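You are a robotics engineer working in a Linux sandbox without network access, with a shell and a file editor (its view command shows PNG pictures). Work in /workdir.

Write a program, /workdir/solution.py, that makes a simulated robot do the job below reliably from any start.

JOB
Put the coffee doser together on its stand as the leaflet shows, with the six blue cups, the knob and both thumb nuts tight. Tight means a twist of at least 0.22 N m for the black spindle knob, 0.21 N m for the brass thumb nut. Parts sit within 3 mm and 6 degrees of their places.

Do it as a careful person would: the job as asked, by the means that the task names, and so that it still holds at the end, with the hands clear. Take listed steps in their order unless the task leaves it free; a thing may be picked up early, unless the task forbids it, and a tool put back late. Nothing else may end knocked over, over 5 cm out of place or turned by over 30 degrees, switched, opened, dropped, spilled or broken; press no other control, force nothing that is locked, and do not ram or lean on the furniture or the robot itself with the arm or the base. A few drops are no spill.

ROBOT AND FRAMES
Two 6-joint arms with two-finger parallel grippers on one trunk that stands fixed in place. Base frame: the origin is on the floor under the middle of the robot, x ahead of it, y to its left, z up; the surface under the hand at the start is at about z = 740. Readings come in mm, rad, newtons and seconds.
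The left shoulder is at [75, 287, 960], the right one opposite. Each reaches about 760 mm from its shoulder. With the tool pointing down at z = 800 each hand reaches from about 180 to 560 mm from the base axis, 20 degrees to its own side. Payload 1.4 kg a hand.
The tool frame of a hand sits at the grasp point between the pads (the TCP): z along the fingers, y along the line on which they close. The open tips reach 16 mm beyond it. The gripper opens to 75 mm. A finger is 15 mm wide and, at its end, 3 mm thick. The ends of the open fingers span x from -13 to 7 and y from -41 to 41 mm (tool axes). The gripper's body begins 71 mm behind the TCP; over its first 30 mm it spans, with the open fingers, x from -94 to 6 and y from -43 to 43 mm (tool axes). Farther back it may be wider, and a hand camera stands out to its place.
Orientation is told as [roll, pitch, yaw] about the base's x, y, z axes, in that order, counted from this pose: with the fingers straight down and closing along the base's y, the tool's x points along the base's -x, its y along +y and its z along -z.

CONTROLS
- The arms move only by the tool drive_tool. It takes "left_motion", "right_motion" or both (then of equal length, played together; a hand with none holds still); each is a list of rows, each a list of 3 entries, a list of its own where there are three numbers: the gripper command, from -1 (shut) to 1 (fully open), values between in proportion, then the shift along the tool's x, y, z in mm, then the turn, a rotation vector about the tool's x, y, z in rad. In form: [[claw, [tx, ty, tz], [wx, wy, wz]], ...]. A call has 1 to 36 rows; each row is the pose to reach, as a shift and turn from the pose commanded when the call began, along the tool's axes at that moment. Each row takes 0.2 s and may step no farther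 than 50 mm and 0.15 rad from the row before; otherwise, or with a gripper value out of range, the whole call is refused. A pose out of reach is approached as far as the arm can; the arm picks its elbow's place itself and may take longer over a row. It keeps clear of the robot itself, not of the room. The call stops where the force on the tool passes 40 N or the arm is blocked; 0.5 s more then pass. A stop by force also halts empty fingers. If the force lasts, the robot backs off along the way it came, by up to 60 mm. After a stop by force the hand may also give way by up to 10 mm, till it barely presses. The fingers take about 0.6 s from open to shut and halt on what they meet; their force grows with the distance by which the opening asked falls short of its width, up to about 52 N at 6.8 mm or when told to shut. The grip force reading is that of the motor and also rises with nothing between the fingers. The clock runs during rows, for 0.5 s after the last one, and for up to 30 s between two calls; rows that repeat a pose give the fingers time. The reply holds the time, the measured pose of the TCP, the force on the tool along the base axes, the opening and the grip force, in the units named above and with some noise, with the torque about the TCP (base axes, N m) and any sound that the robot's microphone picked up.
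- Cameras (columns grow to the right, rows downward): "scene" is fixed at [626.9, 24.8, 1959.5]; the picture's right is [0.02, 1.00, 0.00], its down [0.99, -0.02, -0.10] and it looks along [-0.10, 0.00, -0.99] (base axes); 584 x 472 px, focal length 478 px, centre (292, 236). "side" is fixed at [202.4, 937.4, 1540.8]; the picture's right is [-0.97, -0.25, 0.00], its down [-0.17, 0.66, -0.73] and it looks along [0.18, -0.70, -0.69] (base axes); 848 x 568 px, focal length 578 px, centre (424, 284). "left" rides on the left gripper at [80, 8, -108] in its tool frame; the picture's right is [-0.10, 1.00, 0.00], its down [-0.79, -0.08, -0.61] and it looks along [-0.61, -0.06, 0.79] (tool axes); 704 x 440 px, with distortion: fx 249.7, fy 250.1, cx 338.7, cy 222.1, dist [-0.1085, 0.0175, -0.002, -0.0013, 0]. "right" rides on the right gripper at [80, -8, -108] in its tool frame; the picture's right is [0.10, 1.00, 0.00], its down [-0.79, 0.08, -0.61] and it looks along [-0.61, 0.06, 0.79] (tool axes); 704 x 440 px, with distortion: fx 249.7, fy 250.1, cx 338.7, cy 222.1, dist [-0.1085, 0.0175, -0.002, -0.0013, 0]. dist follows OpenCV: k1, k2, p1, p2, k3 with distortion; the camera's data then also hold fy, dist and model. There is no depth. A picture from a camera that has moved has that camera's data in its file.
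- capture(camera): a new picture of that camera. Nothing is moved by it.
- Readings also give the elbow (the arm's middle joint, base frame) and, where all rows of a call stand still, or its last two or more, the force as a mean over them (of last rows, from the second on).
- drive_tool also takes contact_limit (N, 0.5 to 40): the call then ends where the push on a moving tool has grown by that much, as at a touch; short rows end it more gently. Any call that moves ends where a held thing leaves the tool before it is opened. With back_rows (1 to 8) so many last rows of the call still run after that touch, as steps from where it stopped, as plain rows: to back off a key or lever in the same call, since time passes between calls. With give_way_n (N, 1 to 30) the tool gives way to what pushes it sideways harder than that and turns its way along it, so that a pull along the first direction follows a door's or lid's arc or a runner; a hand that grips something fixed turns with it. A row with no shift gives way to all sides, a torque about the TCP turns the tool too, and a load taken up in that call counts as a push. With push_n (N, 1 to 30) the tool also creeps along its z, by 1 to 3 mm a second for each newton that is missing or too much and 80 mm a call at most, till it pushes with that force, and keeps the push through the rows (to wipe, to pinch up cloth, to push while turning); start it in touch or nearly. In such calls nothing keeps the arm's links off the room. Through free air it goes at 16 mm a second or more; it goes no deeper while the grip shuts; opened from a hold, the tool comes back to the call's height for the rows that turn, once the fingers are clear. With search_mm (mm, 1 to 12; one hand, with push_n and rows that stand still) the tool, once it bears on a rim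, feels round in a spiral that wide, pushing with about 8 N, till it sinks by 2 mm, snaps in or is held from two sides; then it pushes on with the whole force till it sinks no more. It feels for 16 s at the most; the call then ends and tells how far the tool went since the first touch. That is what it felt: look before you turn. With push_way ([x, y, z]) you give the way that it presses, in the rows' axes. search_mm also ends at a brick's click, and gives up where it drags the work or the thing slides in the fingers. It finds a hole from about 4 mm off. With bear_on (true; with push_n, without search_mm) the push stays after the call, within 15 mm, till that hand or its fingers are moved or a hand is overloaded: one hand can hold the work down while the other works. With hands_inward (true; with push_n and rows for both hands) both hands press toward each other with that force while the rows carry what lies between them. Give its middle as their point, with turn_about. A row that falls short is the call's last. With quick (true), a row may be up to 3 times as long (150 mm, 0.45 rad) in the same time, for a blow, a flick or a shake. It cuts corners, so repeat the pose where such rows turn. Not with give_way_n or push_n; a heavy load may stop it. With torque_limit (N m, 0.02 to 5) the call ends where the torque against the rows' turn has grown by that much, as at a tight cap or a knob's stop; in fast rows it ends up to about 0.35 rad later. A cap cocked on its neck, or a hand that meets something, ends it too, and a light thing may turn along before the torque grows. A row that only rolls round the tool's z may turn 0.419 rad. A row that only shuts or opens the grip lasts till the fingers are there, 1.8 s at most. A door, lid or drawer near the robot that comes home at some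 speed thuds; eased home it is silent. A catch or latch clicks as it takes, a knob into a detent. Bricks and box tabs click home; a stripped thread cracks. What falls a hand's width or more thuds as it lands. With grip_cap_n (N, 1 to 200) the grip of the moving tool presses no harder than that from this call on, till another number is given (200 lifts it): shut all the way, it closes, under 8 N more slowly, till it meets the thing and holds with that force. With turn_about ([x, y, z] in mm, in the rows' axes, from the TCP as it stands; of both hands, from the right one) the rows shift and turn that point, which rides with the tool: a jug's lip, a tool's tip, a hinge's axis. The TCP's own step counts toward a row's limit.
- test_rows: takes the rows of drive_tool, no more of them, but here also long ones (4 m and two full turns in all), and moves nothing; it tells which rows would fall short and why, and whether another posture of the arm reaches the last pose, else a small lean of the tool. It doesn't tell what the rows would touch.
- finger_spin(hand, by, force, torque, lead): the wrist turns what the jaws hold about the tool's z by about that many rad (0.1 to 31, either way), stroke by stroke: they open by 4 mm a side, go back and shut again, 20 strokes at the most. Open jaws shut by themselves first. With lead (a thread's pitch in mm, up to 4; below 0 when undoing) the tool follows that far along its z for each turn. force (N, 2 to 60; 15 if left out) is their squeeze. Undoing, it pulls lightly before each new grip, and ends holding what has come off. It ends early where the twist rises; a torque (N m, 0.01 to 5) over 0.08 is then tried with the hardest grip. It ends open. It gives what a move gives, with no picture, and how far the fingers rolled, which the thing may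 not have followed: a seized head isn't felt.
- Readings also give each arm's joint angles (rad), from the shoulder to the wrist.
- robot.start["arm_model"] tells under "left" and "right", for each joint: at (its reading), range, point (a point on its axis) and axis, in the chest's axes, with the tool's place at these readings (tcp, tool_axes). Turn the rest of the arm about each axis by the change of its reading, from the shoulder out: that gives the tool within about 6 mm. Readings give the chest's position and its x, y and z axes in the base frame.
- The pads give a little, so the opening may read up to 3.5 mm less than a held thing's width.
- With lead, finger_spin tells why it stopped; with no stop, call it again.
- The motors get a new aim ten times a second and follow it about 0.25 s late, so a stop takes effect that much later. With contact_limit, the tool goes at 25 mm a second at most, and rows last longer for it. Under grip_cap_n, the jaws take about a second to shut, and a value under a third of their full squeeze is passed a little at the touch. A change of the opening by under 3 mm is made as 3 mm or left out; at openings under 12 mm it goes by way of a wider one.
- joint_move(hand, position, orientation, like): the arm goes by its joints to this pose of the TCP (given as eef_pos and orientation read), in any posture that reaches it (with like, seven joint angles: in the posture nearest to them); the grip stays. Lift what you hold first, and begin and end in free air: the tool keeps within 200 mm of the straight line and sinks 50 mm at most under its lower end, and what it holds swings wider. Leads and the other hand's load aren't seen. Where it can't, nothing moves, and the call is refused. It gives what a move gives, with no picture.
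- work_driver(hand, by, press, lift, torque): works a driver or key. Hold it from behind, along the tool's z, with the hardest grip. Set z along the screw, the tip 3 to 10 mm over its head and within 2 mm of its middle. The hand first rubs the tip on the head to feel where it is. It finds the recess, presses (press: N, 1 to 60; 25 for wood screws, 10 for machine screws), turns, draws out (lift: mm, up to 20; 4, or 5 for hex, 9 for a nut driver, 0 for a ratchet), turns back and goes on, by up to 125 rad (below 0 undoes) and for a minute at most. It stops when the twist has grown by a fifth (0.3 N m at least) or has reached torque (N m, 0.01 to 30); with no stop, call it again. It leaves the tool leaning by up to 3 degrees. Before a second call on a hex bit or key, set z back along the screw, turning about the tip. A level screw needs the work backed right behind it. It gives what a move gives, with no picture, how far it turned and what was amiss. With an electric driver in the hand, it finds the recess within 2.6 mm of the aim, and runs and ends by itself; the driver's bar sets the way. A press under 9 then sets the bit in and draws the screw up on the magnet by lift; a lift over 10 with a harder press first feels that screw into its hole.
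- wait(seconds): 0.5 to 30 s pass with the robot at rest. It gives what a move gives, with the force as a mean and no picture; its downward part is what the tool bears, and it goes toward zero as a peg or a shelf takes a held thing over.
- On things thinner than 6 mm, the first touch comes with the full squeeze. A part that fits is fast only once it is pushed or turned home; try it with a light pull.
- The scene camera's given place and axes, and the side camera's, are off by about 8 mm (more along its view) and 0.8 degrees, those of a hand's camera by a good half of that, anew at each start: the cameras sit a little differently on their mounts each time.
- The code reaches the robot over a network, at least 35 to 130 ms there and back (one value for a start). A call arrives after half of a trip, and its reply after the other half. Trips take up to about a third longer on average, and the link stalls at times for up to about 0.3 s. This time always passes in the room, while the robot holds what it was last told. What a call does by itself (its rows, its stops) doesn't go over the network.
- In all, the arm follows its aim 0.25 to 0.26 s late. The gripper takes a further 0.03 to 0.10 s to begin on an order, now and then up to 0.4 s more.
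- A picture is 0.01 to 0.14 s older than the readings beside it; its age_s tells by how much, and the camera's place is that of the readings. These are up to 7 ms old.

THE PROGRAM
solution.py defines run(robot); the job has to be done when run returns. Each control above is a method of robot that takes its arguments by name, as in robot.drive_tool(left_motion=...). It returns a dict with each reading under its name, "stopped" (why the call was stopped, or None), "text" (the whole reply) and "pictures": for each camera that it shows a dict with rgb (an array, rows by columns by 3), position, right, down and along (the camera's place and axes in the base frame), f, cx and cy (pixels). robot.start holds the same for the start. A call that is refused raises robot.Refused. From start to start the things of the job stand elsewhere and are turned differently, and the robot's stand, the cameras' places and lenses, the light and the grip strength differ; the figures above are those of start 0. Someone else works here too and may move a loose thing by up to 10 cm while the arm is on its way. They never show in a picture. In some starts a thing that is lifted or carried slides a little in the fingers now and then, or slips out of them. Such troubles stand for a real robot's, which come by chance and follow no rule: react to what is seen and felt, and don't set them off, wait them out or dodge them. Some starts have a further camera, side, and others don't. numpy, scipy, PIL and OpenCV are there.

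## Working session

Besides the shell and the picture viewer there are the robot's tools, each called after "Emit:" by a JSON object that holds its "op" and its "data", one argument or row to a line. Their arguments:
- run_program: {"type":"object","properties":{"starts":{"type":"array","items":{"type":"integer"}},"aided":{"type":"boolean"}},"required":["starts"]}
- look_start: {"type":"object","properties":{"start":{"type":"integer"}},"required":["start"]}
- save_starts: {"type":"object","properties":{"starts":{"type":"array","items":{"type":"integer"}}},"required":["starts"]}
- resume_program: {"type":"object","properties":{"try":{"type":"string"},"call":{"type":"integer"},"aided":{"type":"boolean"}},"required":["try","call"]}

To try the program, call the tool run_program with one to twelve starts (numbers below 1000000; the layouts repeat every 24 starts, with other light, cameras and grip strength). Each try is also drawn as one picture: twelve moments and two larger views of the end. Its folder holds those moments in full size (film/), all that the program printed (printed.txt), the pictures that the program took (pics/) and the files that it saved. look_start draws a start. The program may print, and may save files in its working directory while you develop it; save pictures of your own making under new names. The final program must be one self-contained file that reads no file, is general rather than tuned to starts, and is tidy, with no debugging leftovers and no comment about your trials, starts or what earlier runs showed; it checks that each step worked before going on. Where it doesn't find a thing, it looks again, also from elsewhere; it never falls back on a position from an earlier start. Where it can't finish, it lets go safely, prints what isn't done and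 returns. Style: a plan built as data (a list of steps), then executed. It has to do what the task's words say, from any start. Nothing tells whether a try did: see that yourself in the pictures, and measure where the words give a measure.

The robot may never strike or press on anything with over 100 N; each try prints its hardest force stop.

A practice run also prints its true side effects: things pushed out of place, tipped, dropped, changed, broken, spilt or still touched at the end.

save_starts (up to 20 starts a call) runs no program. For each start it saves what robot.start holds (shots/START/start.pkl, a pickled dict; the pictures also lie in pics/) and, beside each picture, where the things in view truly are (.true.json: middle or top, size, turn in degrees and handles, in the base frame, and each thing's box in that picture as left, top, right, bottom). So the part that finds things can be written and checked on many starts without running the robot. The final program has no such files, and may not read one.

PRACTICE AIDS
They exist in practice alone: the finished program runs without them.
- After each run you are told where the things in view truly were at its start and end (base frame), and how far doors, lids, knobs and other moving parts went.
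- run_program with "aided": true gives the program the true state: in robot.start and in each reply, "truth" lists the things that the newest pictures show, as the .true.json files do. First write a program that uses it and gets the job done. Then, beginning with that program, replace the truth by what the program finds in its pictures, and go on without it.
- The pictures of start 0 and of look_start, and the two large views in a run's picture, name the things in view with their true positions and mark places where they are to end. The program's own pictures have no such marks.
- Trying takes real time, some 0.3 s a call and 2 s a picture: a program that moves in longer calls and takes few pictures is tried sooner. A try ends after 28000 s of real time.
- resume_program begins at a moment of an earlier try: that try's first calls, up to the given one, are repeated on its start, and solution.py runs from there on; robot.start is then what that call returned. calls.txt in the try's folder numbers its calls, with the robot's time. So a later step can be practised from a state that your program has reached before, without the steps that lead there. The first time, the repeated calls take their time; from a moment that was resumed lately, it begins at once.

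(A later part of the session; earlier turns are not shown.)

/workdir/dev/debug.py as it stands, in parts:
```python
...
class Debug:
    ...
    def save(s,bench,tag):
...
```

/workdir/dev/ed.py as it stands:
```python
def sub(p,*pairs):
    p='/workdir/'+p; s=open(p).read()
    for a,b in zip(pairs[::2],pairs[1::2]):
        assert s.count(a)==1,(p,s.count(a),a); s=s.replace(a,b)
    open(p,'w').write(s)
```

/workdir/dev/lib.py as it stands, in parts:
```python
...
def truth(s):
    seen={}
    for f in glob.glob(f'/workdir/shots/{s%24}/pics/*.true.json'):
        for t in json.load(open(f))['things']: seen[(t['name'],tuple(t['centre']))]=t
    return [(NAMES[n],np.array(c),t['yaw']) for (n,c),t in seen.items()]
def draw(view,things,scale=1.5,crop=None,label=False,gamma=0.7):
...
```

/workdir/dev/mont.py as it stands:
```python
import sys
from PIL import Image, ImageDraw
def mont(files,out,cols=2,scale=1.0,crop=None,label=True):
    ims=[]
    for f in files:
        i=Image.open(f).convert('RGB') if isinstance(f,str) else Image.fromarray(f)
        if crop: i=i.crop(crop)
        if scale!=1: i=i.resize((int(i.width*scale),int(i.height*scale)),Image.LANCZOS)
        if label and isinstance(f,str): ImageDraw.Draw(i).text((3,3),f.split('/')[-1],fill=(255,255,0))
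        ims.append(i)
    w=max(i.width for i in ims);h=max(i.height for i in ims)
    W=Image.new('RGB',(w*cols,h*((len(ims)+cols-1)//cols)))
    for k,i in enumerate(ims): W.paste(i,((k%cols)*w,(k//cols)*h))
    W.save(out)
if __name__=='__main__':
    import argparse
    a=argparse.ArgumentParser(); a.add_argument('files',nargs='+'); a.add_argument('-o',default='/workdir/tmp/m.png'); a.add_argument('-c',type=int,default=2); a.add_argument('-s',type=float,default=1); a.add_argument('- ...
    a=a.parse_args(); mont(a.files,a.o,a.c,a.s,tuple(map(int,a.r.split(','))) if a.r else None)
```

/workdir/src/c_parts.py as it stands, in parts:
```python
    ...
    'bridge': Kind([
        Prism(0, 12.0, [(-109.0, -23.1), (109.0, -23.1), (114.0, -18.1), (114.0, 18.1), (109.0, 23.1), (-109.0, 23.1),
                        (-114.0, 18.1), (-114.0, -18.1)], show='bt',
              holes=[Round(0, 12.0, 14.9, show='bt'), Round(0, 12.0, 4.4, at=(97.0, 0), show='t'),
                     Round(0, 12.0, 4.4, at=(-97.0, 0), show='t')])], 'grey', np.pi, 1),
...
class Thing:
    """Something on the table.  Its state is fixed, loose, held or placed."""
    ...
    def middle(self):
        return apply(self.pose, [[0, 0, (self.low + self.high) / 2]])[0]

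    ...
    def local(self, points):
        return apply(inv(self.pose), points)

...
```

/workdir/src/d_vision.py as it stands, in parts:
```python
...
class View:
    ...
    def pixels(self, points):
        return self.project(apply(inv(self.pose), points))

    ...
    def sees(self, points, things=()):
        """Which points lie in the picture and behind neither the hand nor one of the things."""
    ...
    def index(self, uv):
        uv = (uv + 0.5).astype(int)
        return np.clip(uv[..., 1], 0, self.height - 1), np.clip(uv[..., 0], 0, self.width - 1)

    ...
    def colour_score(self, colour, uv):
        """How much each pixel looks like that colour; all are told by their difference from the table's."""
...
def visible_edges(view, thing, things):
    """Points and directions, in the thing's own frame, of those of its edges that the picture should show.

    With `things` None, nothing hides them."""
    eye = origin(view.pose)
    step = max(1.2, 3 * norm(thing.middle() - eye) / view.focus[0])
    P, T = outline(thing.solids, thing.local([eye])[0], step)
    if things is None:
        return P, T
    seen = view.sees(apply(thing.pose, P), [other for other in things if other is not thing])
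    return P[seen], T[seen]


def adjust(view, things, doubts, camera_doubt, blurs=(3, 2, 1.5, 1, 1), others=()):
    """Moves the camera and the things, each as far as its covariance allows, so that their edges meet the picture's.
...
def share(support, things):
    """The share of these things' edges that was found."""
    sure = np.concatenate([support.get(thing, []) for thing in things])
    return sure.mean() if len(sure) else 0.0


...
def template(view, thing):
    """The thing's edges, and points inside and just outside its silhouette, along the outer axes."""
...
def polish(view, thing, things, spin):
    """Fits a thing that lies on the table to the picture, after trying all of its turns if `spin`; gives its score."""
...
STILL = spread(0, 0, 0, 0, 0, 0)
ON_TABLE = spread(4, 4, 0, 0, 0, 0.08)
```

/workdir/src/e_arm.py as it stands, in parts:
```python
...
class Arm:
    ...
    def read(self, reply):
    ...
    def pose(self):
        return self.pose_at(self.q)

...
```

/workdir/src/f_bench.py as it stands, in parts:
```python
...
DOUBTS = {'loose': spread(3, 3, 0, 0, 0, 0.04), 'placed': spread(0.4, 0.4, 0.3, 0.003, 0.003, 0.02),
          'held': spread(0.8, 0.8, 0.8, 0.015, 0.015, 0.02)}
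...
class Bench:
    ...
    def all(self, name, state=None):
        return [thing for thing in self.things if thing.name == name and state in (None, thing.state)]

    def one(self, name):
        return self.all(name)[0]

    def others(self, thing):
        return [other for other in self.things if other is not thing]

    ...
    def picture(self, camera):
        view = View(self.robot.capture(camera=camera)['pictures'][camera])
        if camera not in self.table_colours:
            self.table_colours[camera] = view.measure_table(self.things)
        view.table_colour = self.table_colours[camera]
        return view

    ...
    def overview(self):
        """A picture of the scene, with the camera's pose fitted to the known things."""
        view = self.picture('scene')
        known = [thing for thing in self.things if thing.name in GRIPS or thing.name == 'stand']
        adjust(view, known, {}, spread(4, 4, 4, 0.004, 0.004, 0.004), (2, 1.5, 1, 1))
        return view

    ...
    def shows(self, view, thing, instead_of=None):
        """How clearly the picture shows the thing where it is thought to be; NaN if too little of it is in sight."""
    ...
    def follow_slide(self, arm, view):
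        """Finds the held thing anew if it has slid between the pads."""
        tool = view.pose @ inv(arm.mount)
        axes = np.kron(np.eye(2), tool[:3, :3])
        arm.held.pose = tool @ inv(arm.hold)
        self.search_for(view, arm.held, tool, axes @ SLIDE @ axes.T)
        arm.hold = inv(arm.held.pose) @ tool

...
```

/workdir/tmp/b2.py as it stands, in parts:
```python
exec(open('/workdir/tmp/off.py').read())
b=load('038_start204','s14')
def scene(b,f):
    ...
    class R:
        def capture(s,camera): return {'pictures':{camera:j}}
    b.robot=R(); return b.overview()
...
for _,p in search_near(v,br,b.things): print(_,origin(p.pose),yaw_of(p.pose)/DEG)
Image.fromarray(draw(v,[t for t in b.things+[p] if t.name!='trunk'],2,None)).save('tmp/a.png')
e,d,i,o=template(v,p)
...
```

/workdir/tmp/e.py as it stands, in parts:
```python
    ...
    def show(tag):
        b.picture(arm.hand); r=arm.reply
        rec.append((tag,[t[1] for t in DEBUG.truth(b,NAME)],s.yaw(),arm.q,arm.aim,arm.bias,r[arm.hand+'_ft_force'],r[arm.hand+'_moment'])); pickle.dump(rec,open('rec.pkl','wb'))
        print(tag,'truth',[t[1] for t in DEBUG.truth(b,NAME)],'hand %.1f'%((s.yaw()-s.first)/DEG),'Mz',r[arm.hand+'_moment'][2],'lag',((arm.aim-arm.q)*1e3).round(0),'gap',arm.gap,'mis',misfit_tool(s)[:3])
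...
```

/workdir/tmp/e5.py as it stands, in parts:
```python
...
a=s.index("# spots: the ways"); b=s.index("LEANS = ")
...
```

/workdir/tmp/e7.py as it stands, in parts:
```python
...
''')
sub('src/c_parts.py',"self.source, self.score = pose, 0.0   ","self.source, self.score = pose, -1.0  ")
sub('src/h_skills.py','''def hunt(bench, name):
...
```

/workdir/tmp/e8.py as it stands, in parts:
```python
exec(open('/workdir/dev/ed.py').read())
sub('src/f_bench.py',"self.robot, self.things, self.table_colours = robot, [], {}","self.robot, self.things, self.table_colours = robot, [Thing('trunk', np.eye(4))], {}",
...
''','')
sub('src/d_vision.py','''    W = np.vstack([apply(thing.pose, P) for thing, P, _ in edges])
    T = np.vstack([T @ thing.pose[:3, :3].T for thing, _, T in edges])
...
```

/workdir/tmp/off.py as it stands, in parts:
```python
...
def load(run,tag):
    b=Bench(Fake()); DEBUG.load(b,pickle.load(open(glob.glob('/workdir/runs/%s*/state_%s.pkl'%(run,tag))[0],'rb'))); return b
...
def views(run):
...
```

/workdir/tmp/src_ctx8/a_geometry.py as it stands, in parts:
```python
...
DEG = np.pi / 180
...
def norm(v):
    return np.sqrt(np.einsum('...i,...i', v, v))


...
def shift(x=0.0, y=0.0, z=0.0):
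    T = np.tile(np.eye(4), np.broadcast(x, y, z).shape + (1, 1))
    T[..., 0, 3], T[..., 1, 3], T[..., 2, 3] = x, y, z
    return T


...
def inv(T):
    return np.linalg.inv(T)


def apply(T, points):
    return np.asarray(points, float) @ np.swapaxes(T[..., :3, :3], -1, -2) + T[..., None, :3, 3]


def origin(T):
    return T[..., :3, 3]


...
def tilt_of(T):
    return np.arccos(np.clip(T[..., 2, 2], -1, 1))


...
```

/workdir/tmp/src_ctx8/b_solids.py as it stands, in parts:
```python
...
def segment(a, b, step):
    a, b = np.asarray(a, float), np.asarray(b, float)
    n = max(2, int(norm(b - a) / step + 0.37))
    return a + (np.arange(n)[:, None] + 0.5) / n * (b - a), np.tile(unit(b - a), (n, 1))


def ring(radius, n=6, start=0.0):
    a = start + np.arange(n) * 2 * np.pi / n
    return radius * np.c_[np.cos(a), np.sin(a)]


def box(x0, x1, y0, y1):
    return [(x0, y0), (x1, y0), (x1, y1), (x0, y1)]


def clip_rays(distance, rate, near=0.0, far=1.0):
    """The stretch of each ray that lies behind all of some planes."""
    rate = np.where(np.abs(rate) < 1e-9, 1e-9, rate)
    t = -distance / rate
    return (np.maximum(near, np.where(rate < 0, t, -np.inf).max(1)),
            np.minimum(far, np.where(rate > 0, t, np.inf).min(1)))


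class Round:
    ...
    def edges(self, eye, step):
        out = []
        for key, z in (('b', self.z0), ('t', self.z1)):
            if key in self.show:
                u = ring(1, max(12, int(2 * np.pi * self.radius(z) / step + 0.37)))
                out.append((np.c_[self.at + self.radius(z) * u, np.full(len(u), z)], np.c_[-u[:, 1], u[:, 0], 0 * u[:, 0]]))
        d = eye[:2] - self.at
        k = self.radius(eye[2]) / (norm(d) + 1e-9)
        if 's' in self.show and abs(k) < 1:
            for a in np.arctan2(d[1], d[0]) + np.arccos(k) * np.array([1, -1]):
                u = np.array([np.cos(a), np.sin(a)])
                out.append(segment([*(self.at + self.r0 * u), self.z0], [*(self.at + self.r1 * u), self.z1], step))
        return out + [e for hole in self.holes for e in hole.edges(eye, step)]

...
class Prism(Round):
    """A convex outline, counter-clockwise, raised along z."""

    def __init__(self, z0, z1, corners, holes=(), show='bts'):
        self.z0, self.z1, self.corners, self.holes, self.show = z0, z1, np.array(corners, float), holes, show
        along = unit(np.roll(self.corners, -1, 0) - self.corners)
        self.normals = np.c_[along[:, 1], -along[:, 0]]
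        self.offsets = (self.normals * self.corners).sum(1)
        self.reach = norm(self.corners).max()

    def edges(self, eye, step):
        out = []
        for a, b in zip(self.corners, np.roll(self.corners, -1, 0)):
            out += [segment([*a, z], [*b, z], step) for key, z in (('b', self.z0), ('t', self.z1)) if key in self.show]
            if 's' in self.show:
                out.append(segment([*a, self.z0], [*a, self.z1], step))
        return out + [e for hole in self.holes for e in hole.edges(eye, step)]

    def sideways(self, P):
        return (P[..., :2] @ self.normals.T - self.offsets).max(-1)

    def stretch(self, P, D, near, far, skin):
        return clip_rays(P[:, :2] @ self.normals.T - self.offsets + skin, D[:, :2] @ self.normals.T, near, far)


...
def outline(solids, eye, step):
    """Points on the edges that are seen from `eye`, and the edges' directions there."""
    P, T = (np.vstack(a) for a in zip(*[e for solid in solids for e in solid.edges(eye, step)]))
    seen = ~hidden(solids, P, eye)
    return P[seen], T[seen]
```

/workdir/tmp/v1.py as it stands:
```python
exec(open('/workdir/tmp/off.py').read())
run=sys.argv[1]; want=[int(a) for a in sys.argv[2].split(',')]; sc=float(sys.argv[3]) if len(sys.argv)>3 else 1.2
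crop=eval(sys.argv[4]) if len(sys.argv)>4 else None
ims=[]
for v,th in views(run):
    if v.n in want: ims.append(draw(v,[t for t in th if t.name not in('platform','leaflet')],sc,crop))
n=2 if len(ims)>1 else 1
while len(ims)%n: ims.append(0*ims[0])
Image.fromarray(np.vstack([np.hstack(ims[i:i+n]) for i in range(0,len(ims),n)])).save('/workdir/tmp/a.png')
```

```bash
cd /workdir; grep -n -E "find hopper|gone hopper|pick hopper|Trouble" runs/038_start217/log.txt | cut -c1-200; grep -h "find hopper" runs/03[68]*/log.txt runs/02[0-9]*/log.txt | head -70 | awk '{print $3}' | tr -d '[(,' | tr '\n' ' '; python3 - <<'EOF'
import sys
exec(open('/workdir/dev/lib.py').read())
print([t for t in truth(217) if t[0]=='hopper'])
EOF
ls runs/038_start217/pics | grep -v json | grep scene | head -12
```

```text
14:   find hopper [(1.21, [449.4, -29.7, 740.0], 0)]
31:   find hopper [(1.2, [449.7, -30.2, 740.0], 0)]
43:   find hopper [(1.83, [333.6, 84.0, 752.5], 67)]
54:   find hopper [(2.91, [724.4, 106.3, 752.5], 67)]
209:   gone hopper [738.8 121.3 752.5] 0.27 [736.1 118.1 752.5]
210:   gone hopper [738.8 121.3 752.5] 0.32 [736.7 118.  752.5]
211:   find hopper [(1.26, [500.9, -30.7, 740.0], 0)]
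223:   find hopper [(1.99, [607.1, 31.1, 740.0], 0)]
234:   find hopper [(2.86, [730.2, 94.8, 752.5], 67)]
239:Trouble: the hopper is not where it was
240:   find hopper [(1.28, [500.8, -30.4, 740.0], 0)]
252:   find hopper [(2.12, [302.8, 112.4, 752.5], 67)]
263:   find hopper [(2.68, [730.4, 94.5, 752.5], 67)]
268:Trouble: the hopper is not where it was
269:   find hopper [(1.25, [500.7, -30.5, 740.0], 0)]
281:   find hopper [(1.71, [297.4, 111.6, 752.5], 67)]
293:   find hopper [(1.96, [249.8, 4.7, 752.5], 67)]
305:   find hopper [(2.16, [539.7, -285.0, 752.5], 67)]
315:   find hopper [(2.78, [632.6, 58.1, 740.0], 0)]
335:Trouble: the disc is not where it was
628:** pick hopper [632.8  58.7 740. ] right cost 3.4 lean 58 yaw 50 -> 31 [ 25.9 -29.8  80.3] to [561.4 139.3 842. ] tilt 0 -> 0 t 1994
2.49 1.73 1.91 2.36 1.95 1.21 1.2 1.04 1.13 1.92 1.72 1.21 1.2 1.83 2.91 1.26 1.99 2.86 1.28 2.12 2.68 1.25 1.71 1.96 2.16 2.78 2.71 2.13 2.11 2.07 2.06 1.75 1.6 2.38 2.12 2.51 2.0 2.51 1.92 1.8 2.67 2.26 1.92 1.51 2.39 2.31 1.32 2.49 0.55 1.62 0.11 1.24 0.19 1.54 1.95 2.78 1.91 2.36 1.75 [('hopper', array([640.,  24., 782.]), -66.0)]
000_scene.png
007_scene.png
051_scene.png
058_scene.png
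106_scene.png
140_scene.png
163_scene.png
165_scene.png
190_scene.png
214_scene.png
240_scene.png
267_scene.png
```

```bash
cd /workdir; cat > tmp/b3.py <<'EOF'
exec(open('/workdir/tmp/off.py').read())
def scene(b,f):
    j=json.load(open(f[:-4]+'.json')); j['rgb']=np.array(Image.open(f).convert('RGB'))
    class R:
        def capture(s,camera): return {'pictures':{camera:j}}
    b.robot=R(); return b.overview()
b=load('038_start217','ready')
for h in b.all('hopper'): b.things.remove(h)
v=scene(b,'runs/038_start217/pics/007_scene.png')
h=Thing('hopper',shift(632.6,58.1,740))
print(polish(v,h,b.things,False),origin(h.pose))
e,d,i,o=template(v,h)
print(v.table_colour, v.smooth[v.index(v.pixels(i))].mean(0), v.smooth[v.index(v.pixels(o))].mean(0))
print(v.colour_score('clear',v.pixels(i)).round(1), v.colour_score('light',v.pixels(i)).round(2), v.colour_score('light',v.pixels(o)).round(2), v.colour_score('table',v.pixels(o)).mean())
u=v.pixels(h.middle()[None])[0].astype(int)
crop=(u[0]-70,u[1]-50,u[0]+70,u[1]+50)
Image.fromarray(np.hstack([draw(v,[],5,crop),draw(v,[t for t in b.things+[h] if t.name!='trunk'],5,crop)])).save('tmp/a.png')
EOF
python3 tmp/b3.py
```

```text
1.040093877612132 [634.15  55.72 740.  ]
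[ 97.29 108.45 110.75] [73.63 86.02 87.23] [90.43 96.37 95.54]
[1.  1.  1.  0.9 1.  1.  0.9 0.6 1.  1.  1.  1.  1.  1.  1.  1.  1.  1.  1.  1.  1.  1.  1.  1.  1.  1.  1.  1.  1.  1.  1.  1.  1.  1.  1.  1.  1.  1.  1.  1.  1.  1.  1.  1.  1.  1.  1. ] [-0.17 -0.23 -0.39 -0.41 -0.27 -0.4  -0.4  -0.46 -0.24 -0.12 -0.06 -0.3  -0.34 -0.31 -0.27 -0.17 -0.24 -0.31 -0.3  -0.29 -0.23 -0.21 -0.2  -0.25 -0.27 -0.27 -0.21 -0.22 -0.17 -0.2  -0.25
 -0.1  -0.33 -0.18 -0.14 -0.22 -0.2  -0.32 -0.15 -0.15 -0.21 -0.24 -0.23 -0.12 -0.13 -0.17 -0.11] [-0.14 -0.21 -0.34 -0.17 -0.1  -0.33 -0.15 -0.08 -0.3  -0.08 -0.01 -0.22 -0.28 -0.22 -0.18 -0.13 -0.13 -0.15  0.21 -0.19  0.28 -0.18  0.26 -0.16  0.18 -0.2  -0.21 -0.17] 0.69032115
```

View /workdir/tmp/a.png

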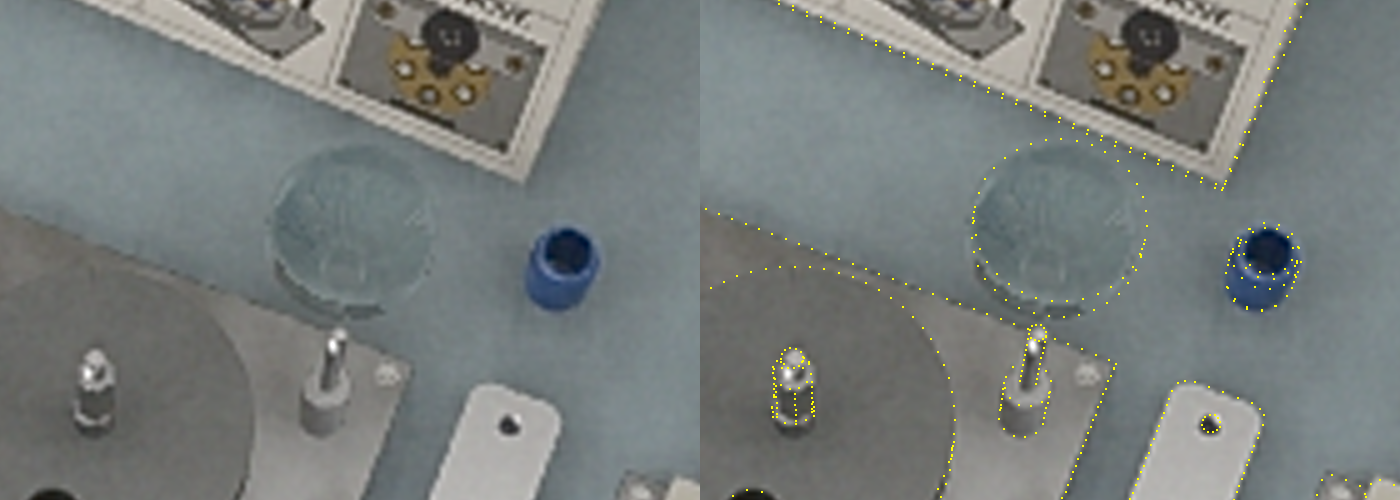

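```bash
cd /workdir; nproc; cat > tmp/h1.py <<'EOF'
exec(open('/workdir/tmp/off.py').read())
import io,contextlib
run=sys.argv[1]
b=load(run,'ready')
# true hopper: where it was picked
import re
txt=open(glob.glob('/workdir/runs/%s*'%run)[0]+'/log.txt').read()
m=re.findall(r'pick hopper \[([^\]]*)\]',txt)
if not m: m=[' '.join(map(str,origin(b.one('hopper').pose)))]
P=np.array(m[0].split(),float)
out=[]
for k,(v,th) in enumerate(views(run)):
    if k>=14: break
    b.things=[t for t in th if t.name!='hopper']
    v.table_colour=b.table_colours[v.L['hand']]
    h=Thing('hopper',shift(*P))
    with contextlib.redirect_stdout(io.StringIO()):
        adjust(v,[h],{h:ON_TABLE},STILL,(2,1.5,1,1),[t for t in b.things if t.name!='holder'])
        out.append(b.shows(v,h))
print(run,P,np.round(out,1))
EOF
ls -d runs/03[68]* | xargs -n1 basename | xargs -P 4 -n1 python3 tmp/h1.py
```

```text
2
036_start202 [ 448.2 -328.3  740. ] [nan nan nan nan nan 4.5 nan 4.  3.3 3.8 3.6 3.8 nan 4.2]
036_start210 [ 636.5  -236.17  746.  ] [3.2 3.8 2.4 nan nan nan nan 4.1 4.4 3.6 4.3 4.1 nan 4.3]
036_start212 [668.1  66.2 740. ] [nan 2.7 3.6 3.4 3.3 nan 3.3 3.  3.1 2.7 3.3 nan nan 3.2]
036_start211 [527.6  17.5 740. ] [2.8 2.7 3.1 2.5 2.6 2.1 2.9 2.6 3.8 3.2 2.9 nan nan 2.8]
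036_start216 [ 660.6 -114.   740. ] [2.2 2.7 2.9 nan nan nan nan 2.8 3.5 2.7 2.5 2.4 nan 3.3]
038_start204 [ 612.92 -311.41  746.  ] [3.4 4.1 2.7 nan nan nan nan nan 3.8 3.3 4.  3.8 nan 3.9]
038_start210 [ 636.33 -236.18  746.  ] [3.3 3.7 2.3 nan nan nan nan 4.2 4.2 3.6 4.3 4.2 nan 4.3]
036_start217 [638.9  60.6 740. ] [2.8 2.5 3.2 1.8 1.9 nan 1.5 2.9 3.2 2.5 3.2 nan nan 2.5]
038_start223 [ 626.1 -244.2  740. ] [2.4 2.8 nan nan nan nan nan nan 3.4 3.2 3.  3.1 nan 3.2]
038_start217 [632.8  58.7 740. ] [2.6 2.6 3.2 2.7 2.8 nan 2.7 2.9 3.1 2.4 3.2 nan nan 2.8]
038_start224 [ 589.5 -204.7  740. ] [3.1 3.5 2.8 nan 1.8 nan nan 2.8 3.3 nan 3.6 3.  nan 3.1]
038_start227 [ 597.  -240.9  740. ] [4.2 4.3 2.5 nan nan nan nan 2.  3.2 nan 3.5 3.7 nan 3.5]
038_start233 [ 652.9 -331.2  740. ] [nan 2.8 nan nan nan nan nan nan 3.7 nan 4.  3.9 nan 3.9]
038_start232 [ 459.2 -382.2  740. ] [nan nan nan nan nan 3.6 nan 3.8 3.6 3.5 3.8 3.9 nan 3.9]
038_start229 [ 629.5 -286.3  746. ] [2.9 4.  2.5 nan 2.7 nan nan nan 4.  3.4 3.9 3.4 nan 3.9]
038_start231 [ 586.9 -271.9  740. ] [3.3 3.7 3.3 nan nan nan nan 2.9 3.3 2.6 3.1 3.1 nan 3.4]
038_start237 [ 607.7 -198.9  740. ] [3.5 3.2 nan nan nan nan nan 4.4 3.3 3.3 3.7 3.5 nan 3.4]
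038_start239 [685.8 -21.  740. ] [2.8 3.6 3.3 3.  3.  nan 2.8 2.8 3.6 2.3 2.7 nan nan 2.9]
```

```bash
cd /workdir; grep -h -A12 "pick bridge" runs/0[23]*/log.txt | grep -E "pick bridge" | awk '{for(i=1;i<=NF;i++) if($i=="lean") l=$(i+1); for(i=1;i<=NF;i++) if($i=="tilt") t=$(i+3); print l"/"t}' | sort | uniq -c | tr '\n' ' '; grep -l "pick bridge.*lean 5[0-9]" runs/*/log.txt; python3 tmp/v1.py 038_start204 469,550,545,478 2.2 "(150,0,550,260)"
```

```text
      2 23/0       1 23/1545       1 23/904       1 23/965       1 30/0       1 30/1054       1 30/1225       1 30/4       2 35/0       1 35/1010       1 35/1064       1 35/1077       1 35/1092       1 35/1110       4 35/4       1 40/1015       1 40/4       3 44/0       1 44/16       1 47/1018       1 47/1084       1 47/1144       2 47/12       1 47/4       1 47/983       1 53/1099       3 54/8       1 55/8 runs/028_start204/log.txt
runs/038_start204/log.txt
```

View /workdir/tmp/a.png

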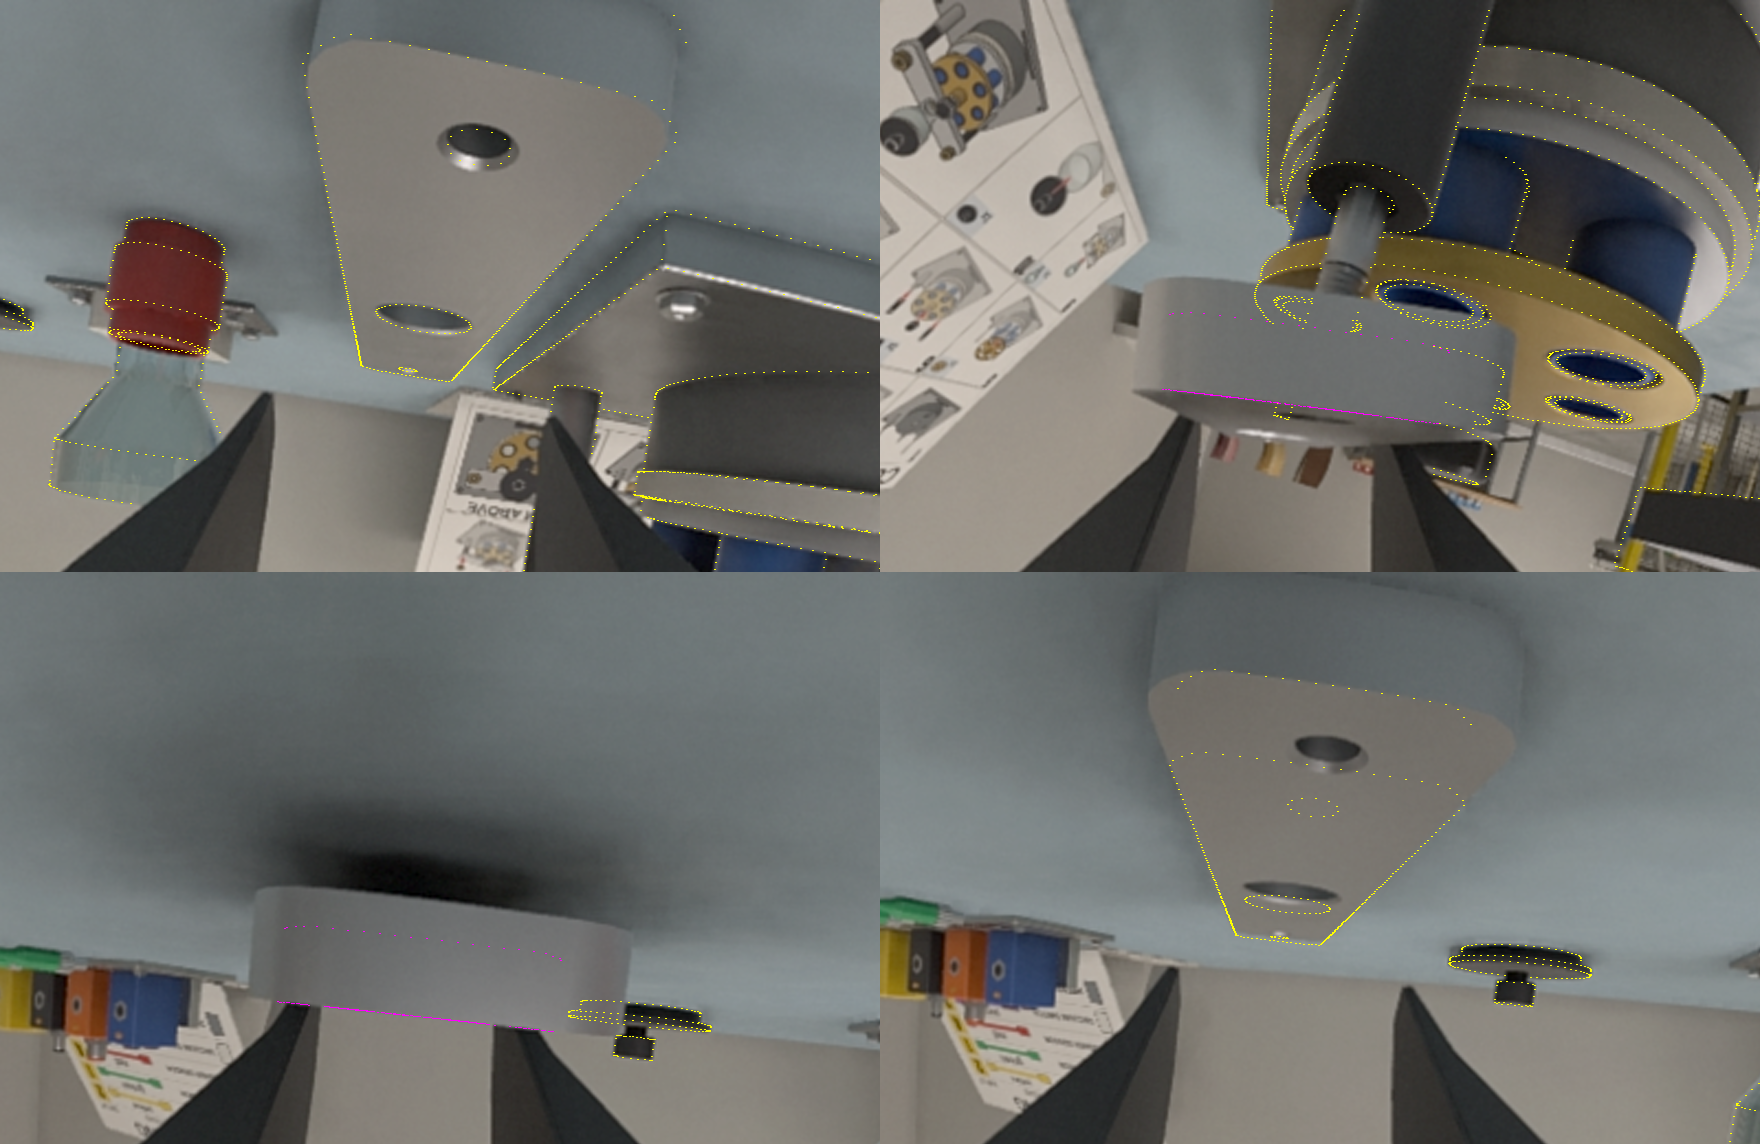

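```bash
cd /workdir; rm -rf tmp/src_ctx9; cp -r src tmp/src_ctx9; cat > tmp/e1.py <<'EOF'
exec(open('/workdir/dev/ed.py').read())
sub('src/b_solids.py','''        out = []
        for a, b in zip(self.corners, np.roll(self.corners, -1, 0)):
            out += [segment([*a, z], [*b, z], step) for key, z in (('b', self.z0), ('t', self.z1)) if key in self.show]
            if 's' in self.show:
''','''        out, facing = [], self.normals @ eye[:2] > self.offsets
        for a, b, outermost in zip(self.corners, np.roll(self.corners, -1, 0), facing != np.roll(facing, 1)):
            out += [segment([*a, z], [*b, z], step) for key, z in (('b', self.z0), ('t', self.z1)) if key in self.show]
            if 's' in self.show or ('o' in self.show and outermost):
''','''    """A convex outline, counter-clockwise, raised along z."""''','''    """A convex outline, counter-clockwise, raised along z.  With 'o' in `show`, only its outermost sides show."""''',
'''def clip_rays(''','''def rounded(x, y, radius):
    """The outline of a box that reaches so far each way, with round corners."""
    corners = box(radius - x, x - radius, radius - y, y - radius)
    return [corner + ring(radius, 8)[(2 * k + i) % 8] for k, corner in enumerate(corners) for i in (4, 5, 6)]


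def clip_rays(''')
sub('src/c_parts.py','''        Prism(0, 12.0, [(-109.0, -23.1), (109.0, -23.1), (114.0, -18.1), (114.0, 18.1), (109.0, 23.1), (-109.0, 23.1),
                        (-114.0, 18.1), (-114.0, -18.1)], show='bt',
''','''        Prism(0, 12.0, rounded(114.0, 23.1, 7.3), show='bto',
''')
sub('src/d_vision.py','''    step = max(1.2, 3 * norm(thing.middle() - eye) / view.focus[0])
    P, T = outline(thing.solids, thing.local([eye])[0], step)
    if things is None:
        return P, T
    seen = view.sees(apply(thing.pose, P), [other for other in things if other is not thing])
    return P[seen], T[seen]
''','''    distance = norm(thing.middle() - eye) - (thing.reach if thing.name == 'bridge' else 0)
    P, T = outline(thing.solids, thing.local([eye])[0], max(1.2, 3 * distance / view.focus[0]))
    points = apply(thing.pose, P)
    kept = np.unique(np.round(view.pixels(points) / 2.5) @ [1, 1e5], return_index=True)[1]
    if things is not None:
        kept = kept[view.sees(points[kept], [other for other in things if other is not thing])]
    kept.sort()
    return P[kept], T[kept]
''','''    With `things` None, nothing hides them."""''','''    They are thinned where they crowd in the picture.  With `things` None, nothing hides them."""''')
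EOF
python3 tmp/e1.py; cat > tmp/b4.py <<'EOF'
exec(open('/workdir/tmp/off.py').read())
run=sys.argv[1]; name=sys.argv[2] if len(sys.argv)>2 else 'bridge'
b=load(run,'ready'); hold=None; ims=[]
for v,th in views(run):
    b.things=th; br=[t for t in th if t.name==name and t.state=='held']
    if not br: hold=None; continue
    br=br[0]; arm=b.arms[v.L['hand']=='right']; arm.mount=v.mount; arm.held=br; old=br.pose
    tool=v.pose@inv(v.mount)
    if hold is None: hold=inv(br.pose)@tool
    arm.hold=hold
    b.follow_slide(arm,v); br.pose=tool@inv(arm.hold)
    keep=br.pose
    sup=adjust(v,[br],{br:DOUBTS['held']},STILL,others=b.others(br))[0]
    if share(sup,[br])<0.4: br.pose=keep
    hold=inv(br.pose)@tool
    st=b.one('stand').pose
    tr=[x for x in v.L['truth'] if name in x['name']][0]
    print(v.n,'%.2f'%share(sup,[br]),'old',(apply(old,[[0,0,6]])[0]-[*origin(st)[:2],0]).round(1),'%.1f'%(tilt_of(old)/DEG),'new',(br.middle()-[*origin(st)[:2],0]).round(1),'%.1f'%(tilt_of(br.pose)/DEG),origin(hold).round(1),'true',tr['centre'],tr['tilt'])
    ims.append(draw(v,[br],1.8,(180,40,520,280)))
ims=ims[:6]
while len(ims)<6: ims.append(0*ims[0])
Image.fromarray(np.vstack([np.hstack(ims[:3]),np.hstack(ims[3:])])).save('tmp/a.png')
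EOF
python3 tmp/b4.py 038_start204
```

```text
   slide 0.6751766402631169 0.7831379677948055 [  7.05  -0.86 -13.02  23.02 105.04  -5.32]
473 0.68 old [ -28.6 -171.5  745.9] 0.0 new [ -28.6 -171.2  746. ] 0.4 [-41.3  -0.   17.3] true [543.0, -168.0, 746.0] 0
   slide 0.08105457907029716 0.6126489402971881 [ -1.19   1.08   9.15  17.64 -12.46  -1.54]
   SLID
476 0.60 old [ 49.2  18.1 905.6] 9.1 new [ 49.5  -1.3 905.6] 9.3 [-42.9  -0.4   8.7] true [621.0, 3.0, 893.0] 11
   slide 0.19313497365381993 0.7327851770552432 [  1.79  -0.97  -9.27 -25.67 -13.52  -4.12]
   SLID
478 0.73 old [ 53.9   9.2 863. ] 11.3 new [ 51.6 -16.2 875. ] 10.0 [-42.6   0.1  17.6] true [620.0, -11.0, 875.0] 10
   slide 0.14764097754009795 0.6850409926793022 [ -1.93  -1.02   9.06  26.84 -19.22   8.46]
   SLID
480 0.70 old [ 47.3  -3.  890.2] 12.2 new [ 49.3 -25.2 887.8] 12.2 [-42.8  -0.5   9.4] true [621.0, -19.0, 876.0] 10
   slide 0.16798322176295732 0.6665026280960173 [  0.78  -1.66   7.53  41.12  -2.13 -18.03]
   SLID
486 0.65 old [ 50.6  -8.1 885.9] 7.8 new [ 52.8 -26.2 885.5] 7.9 [-41.6   0.3   3.9] true [623.0, -21.0, 865.0] 11
489 0.61 old [ 51.6  -7.6 880.3] 7.3 new [ 53.3 -26.4 881. ] 7.4 [-41.    0.1   5.1] true [624.0, -21.0, 863.0] 12
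492 0.59 old [ 53.3  -7.3 880.7] 8.3 new [ 55.2 -26.3 881.3] 8.3 [-40.8   0.2   5. ] true [626.0, -21.0, 863.0] 13
   slide 0.564867926405916 0.6100501808519468 [-1.61  1.53 -0.19 -2.6  -1.42 34.48]
496 0.58 old [ 53.4  -7.2 882.7] 7.9 new [ 54.7 -26.4 882.9] 7.9 [-40.5  -0.2   3.8] true [626.0, -20.0, 863.0] 13
501 0.60 old [ 51.7  -7.2 880. ] 7.5 new [ 53.3 -26.1 880.9] 7.5 [-40.8   0.    5.4] true [624.0, -21.0, 863.0] 13
   slide 0.5575450707732111 0.6264680996631028 [-0.62  1.64 -0.02 -0.56  0.38 21.24]
505 0.56 old [ 54.4  -7.1 882.2] 8.5 new [ 55.4 -26.3 882.5] 8.6 [-40.6  -0.4   4.4] true [627.0, -20.0, 864.0] 13
508 0.59 old [ 51.   -7.5 880.9] 8.1 new [ 52.5 -26.3 881.4] 8.2 [-40.9  -0.1   4.9] true [624.0, -21.0, 863.0] 13
511 0.62 old [ 52.   -7.2 880.9] 7.2 new [ 53.5 -25.2 881.5] 7.4 [-41.7   0.2   5. ] true [624.0, -21.0, 863.0] 13
515 0.62 old [ 54.1  -7.3 882.3] 8.8 new [ 55.3 -25.1 882.6] 8.9 [-41.8   0.2   4.4] true [627.0, -20.0, 863.0] 13
518 0.63 old [ 52.4  -7.4 880.7] 7.9 new [ 53.7 -25.4 881.3] 8.0 [-41.6   0.2   5. ] true [625.0, -21.0, 863.0] 13
521 0.67 old [ 55.1  -7.1 881.5] 8.5 new [ 56.3 -25.1 881.9] 8.4 [-41.6   0.1   4.7] true [628.0, -20.0, 863.0] 13
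525 0.64 old [ 54.2  -7.3 881.9] 9.3 new [ 55.2 -25.4 882.3] 9.2 [-41.6   0.1   4.5] true [627.0, -20.0, 863.0] 14
528 0.64 old [ 54.5  -7.1 880.3] 8.0 new [ 55.4 -25.3 880.9] 8.0 [-41.4   0.    5.2] true [627.0, -20.0, 863.0] 13
531 0.66 old [ 54.5  -7.1 881.1] 8.6 new [ 55.2 -25.3 881.5] 8.6 [-41.5  -0.1   4.8] true [627.0, -20.0, 863.0] 13
535 0.62 old [ 54.9  -7.2 883.3] 9.0 new [ 55.4 -24.9 883.3] 9.1 [-41.8  -0.3   4.1] true [628.0, -20.0, 864.0] 13
   slide 0.14127738954039581 0.7088512543988056 [ -0.44   0.45 -12.15  27.72  64.73   2.36]
   SLID
543 0.71 old [ -67.7 -510.8  762.1] 2.4 new [ -90.5 -497.8  763.2] 2.3 [-42.6  -0.5  13.4] true [487.0, -494.0, 757.0] 6
545 0.70 old [ -77.9 -504.6  755.2] 0.3 new [-100.9 -491.4  755.3] 0.3 [-42.6  -0.5  14.6] true [477.0, -488.0, 751.0] 2
```

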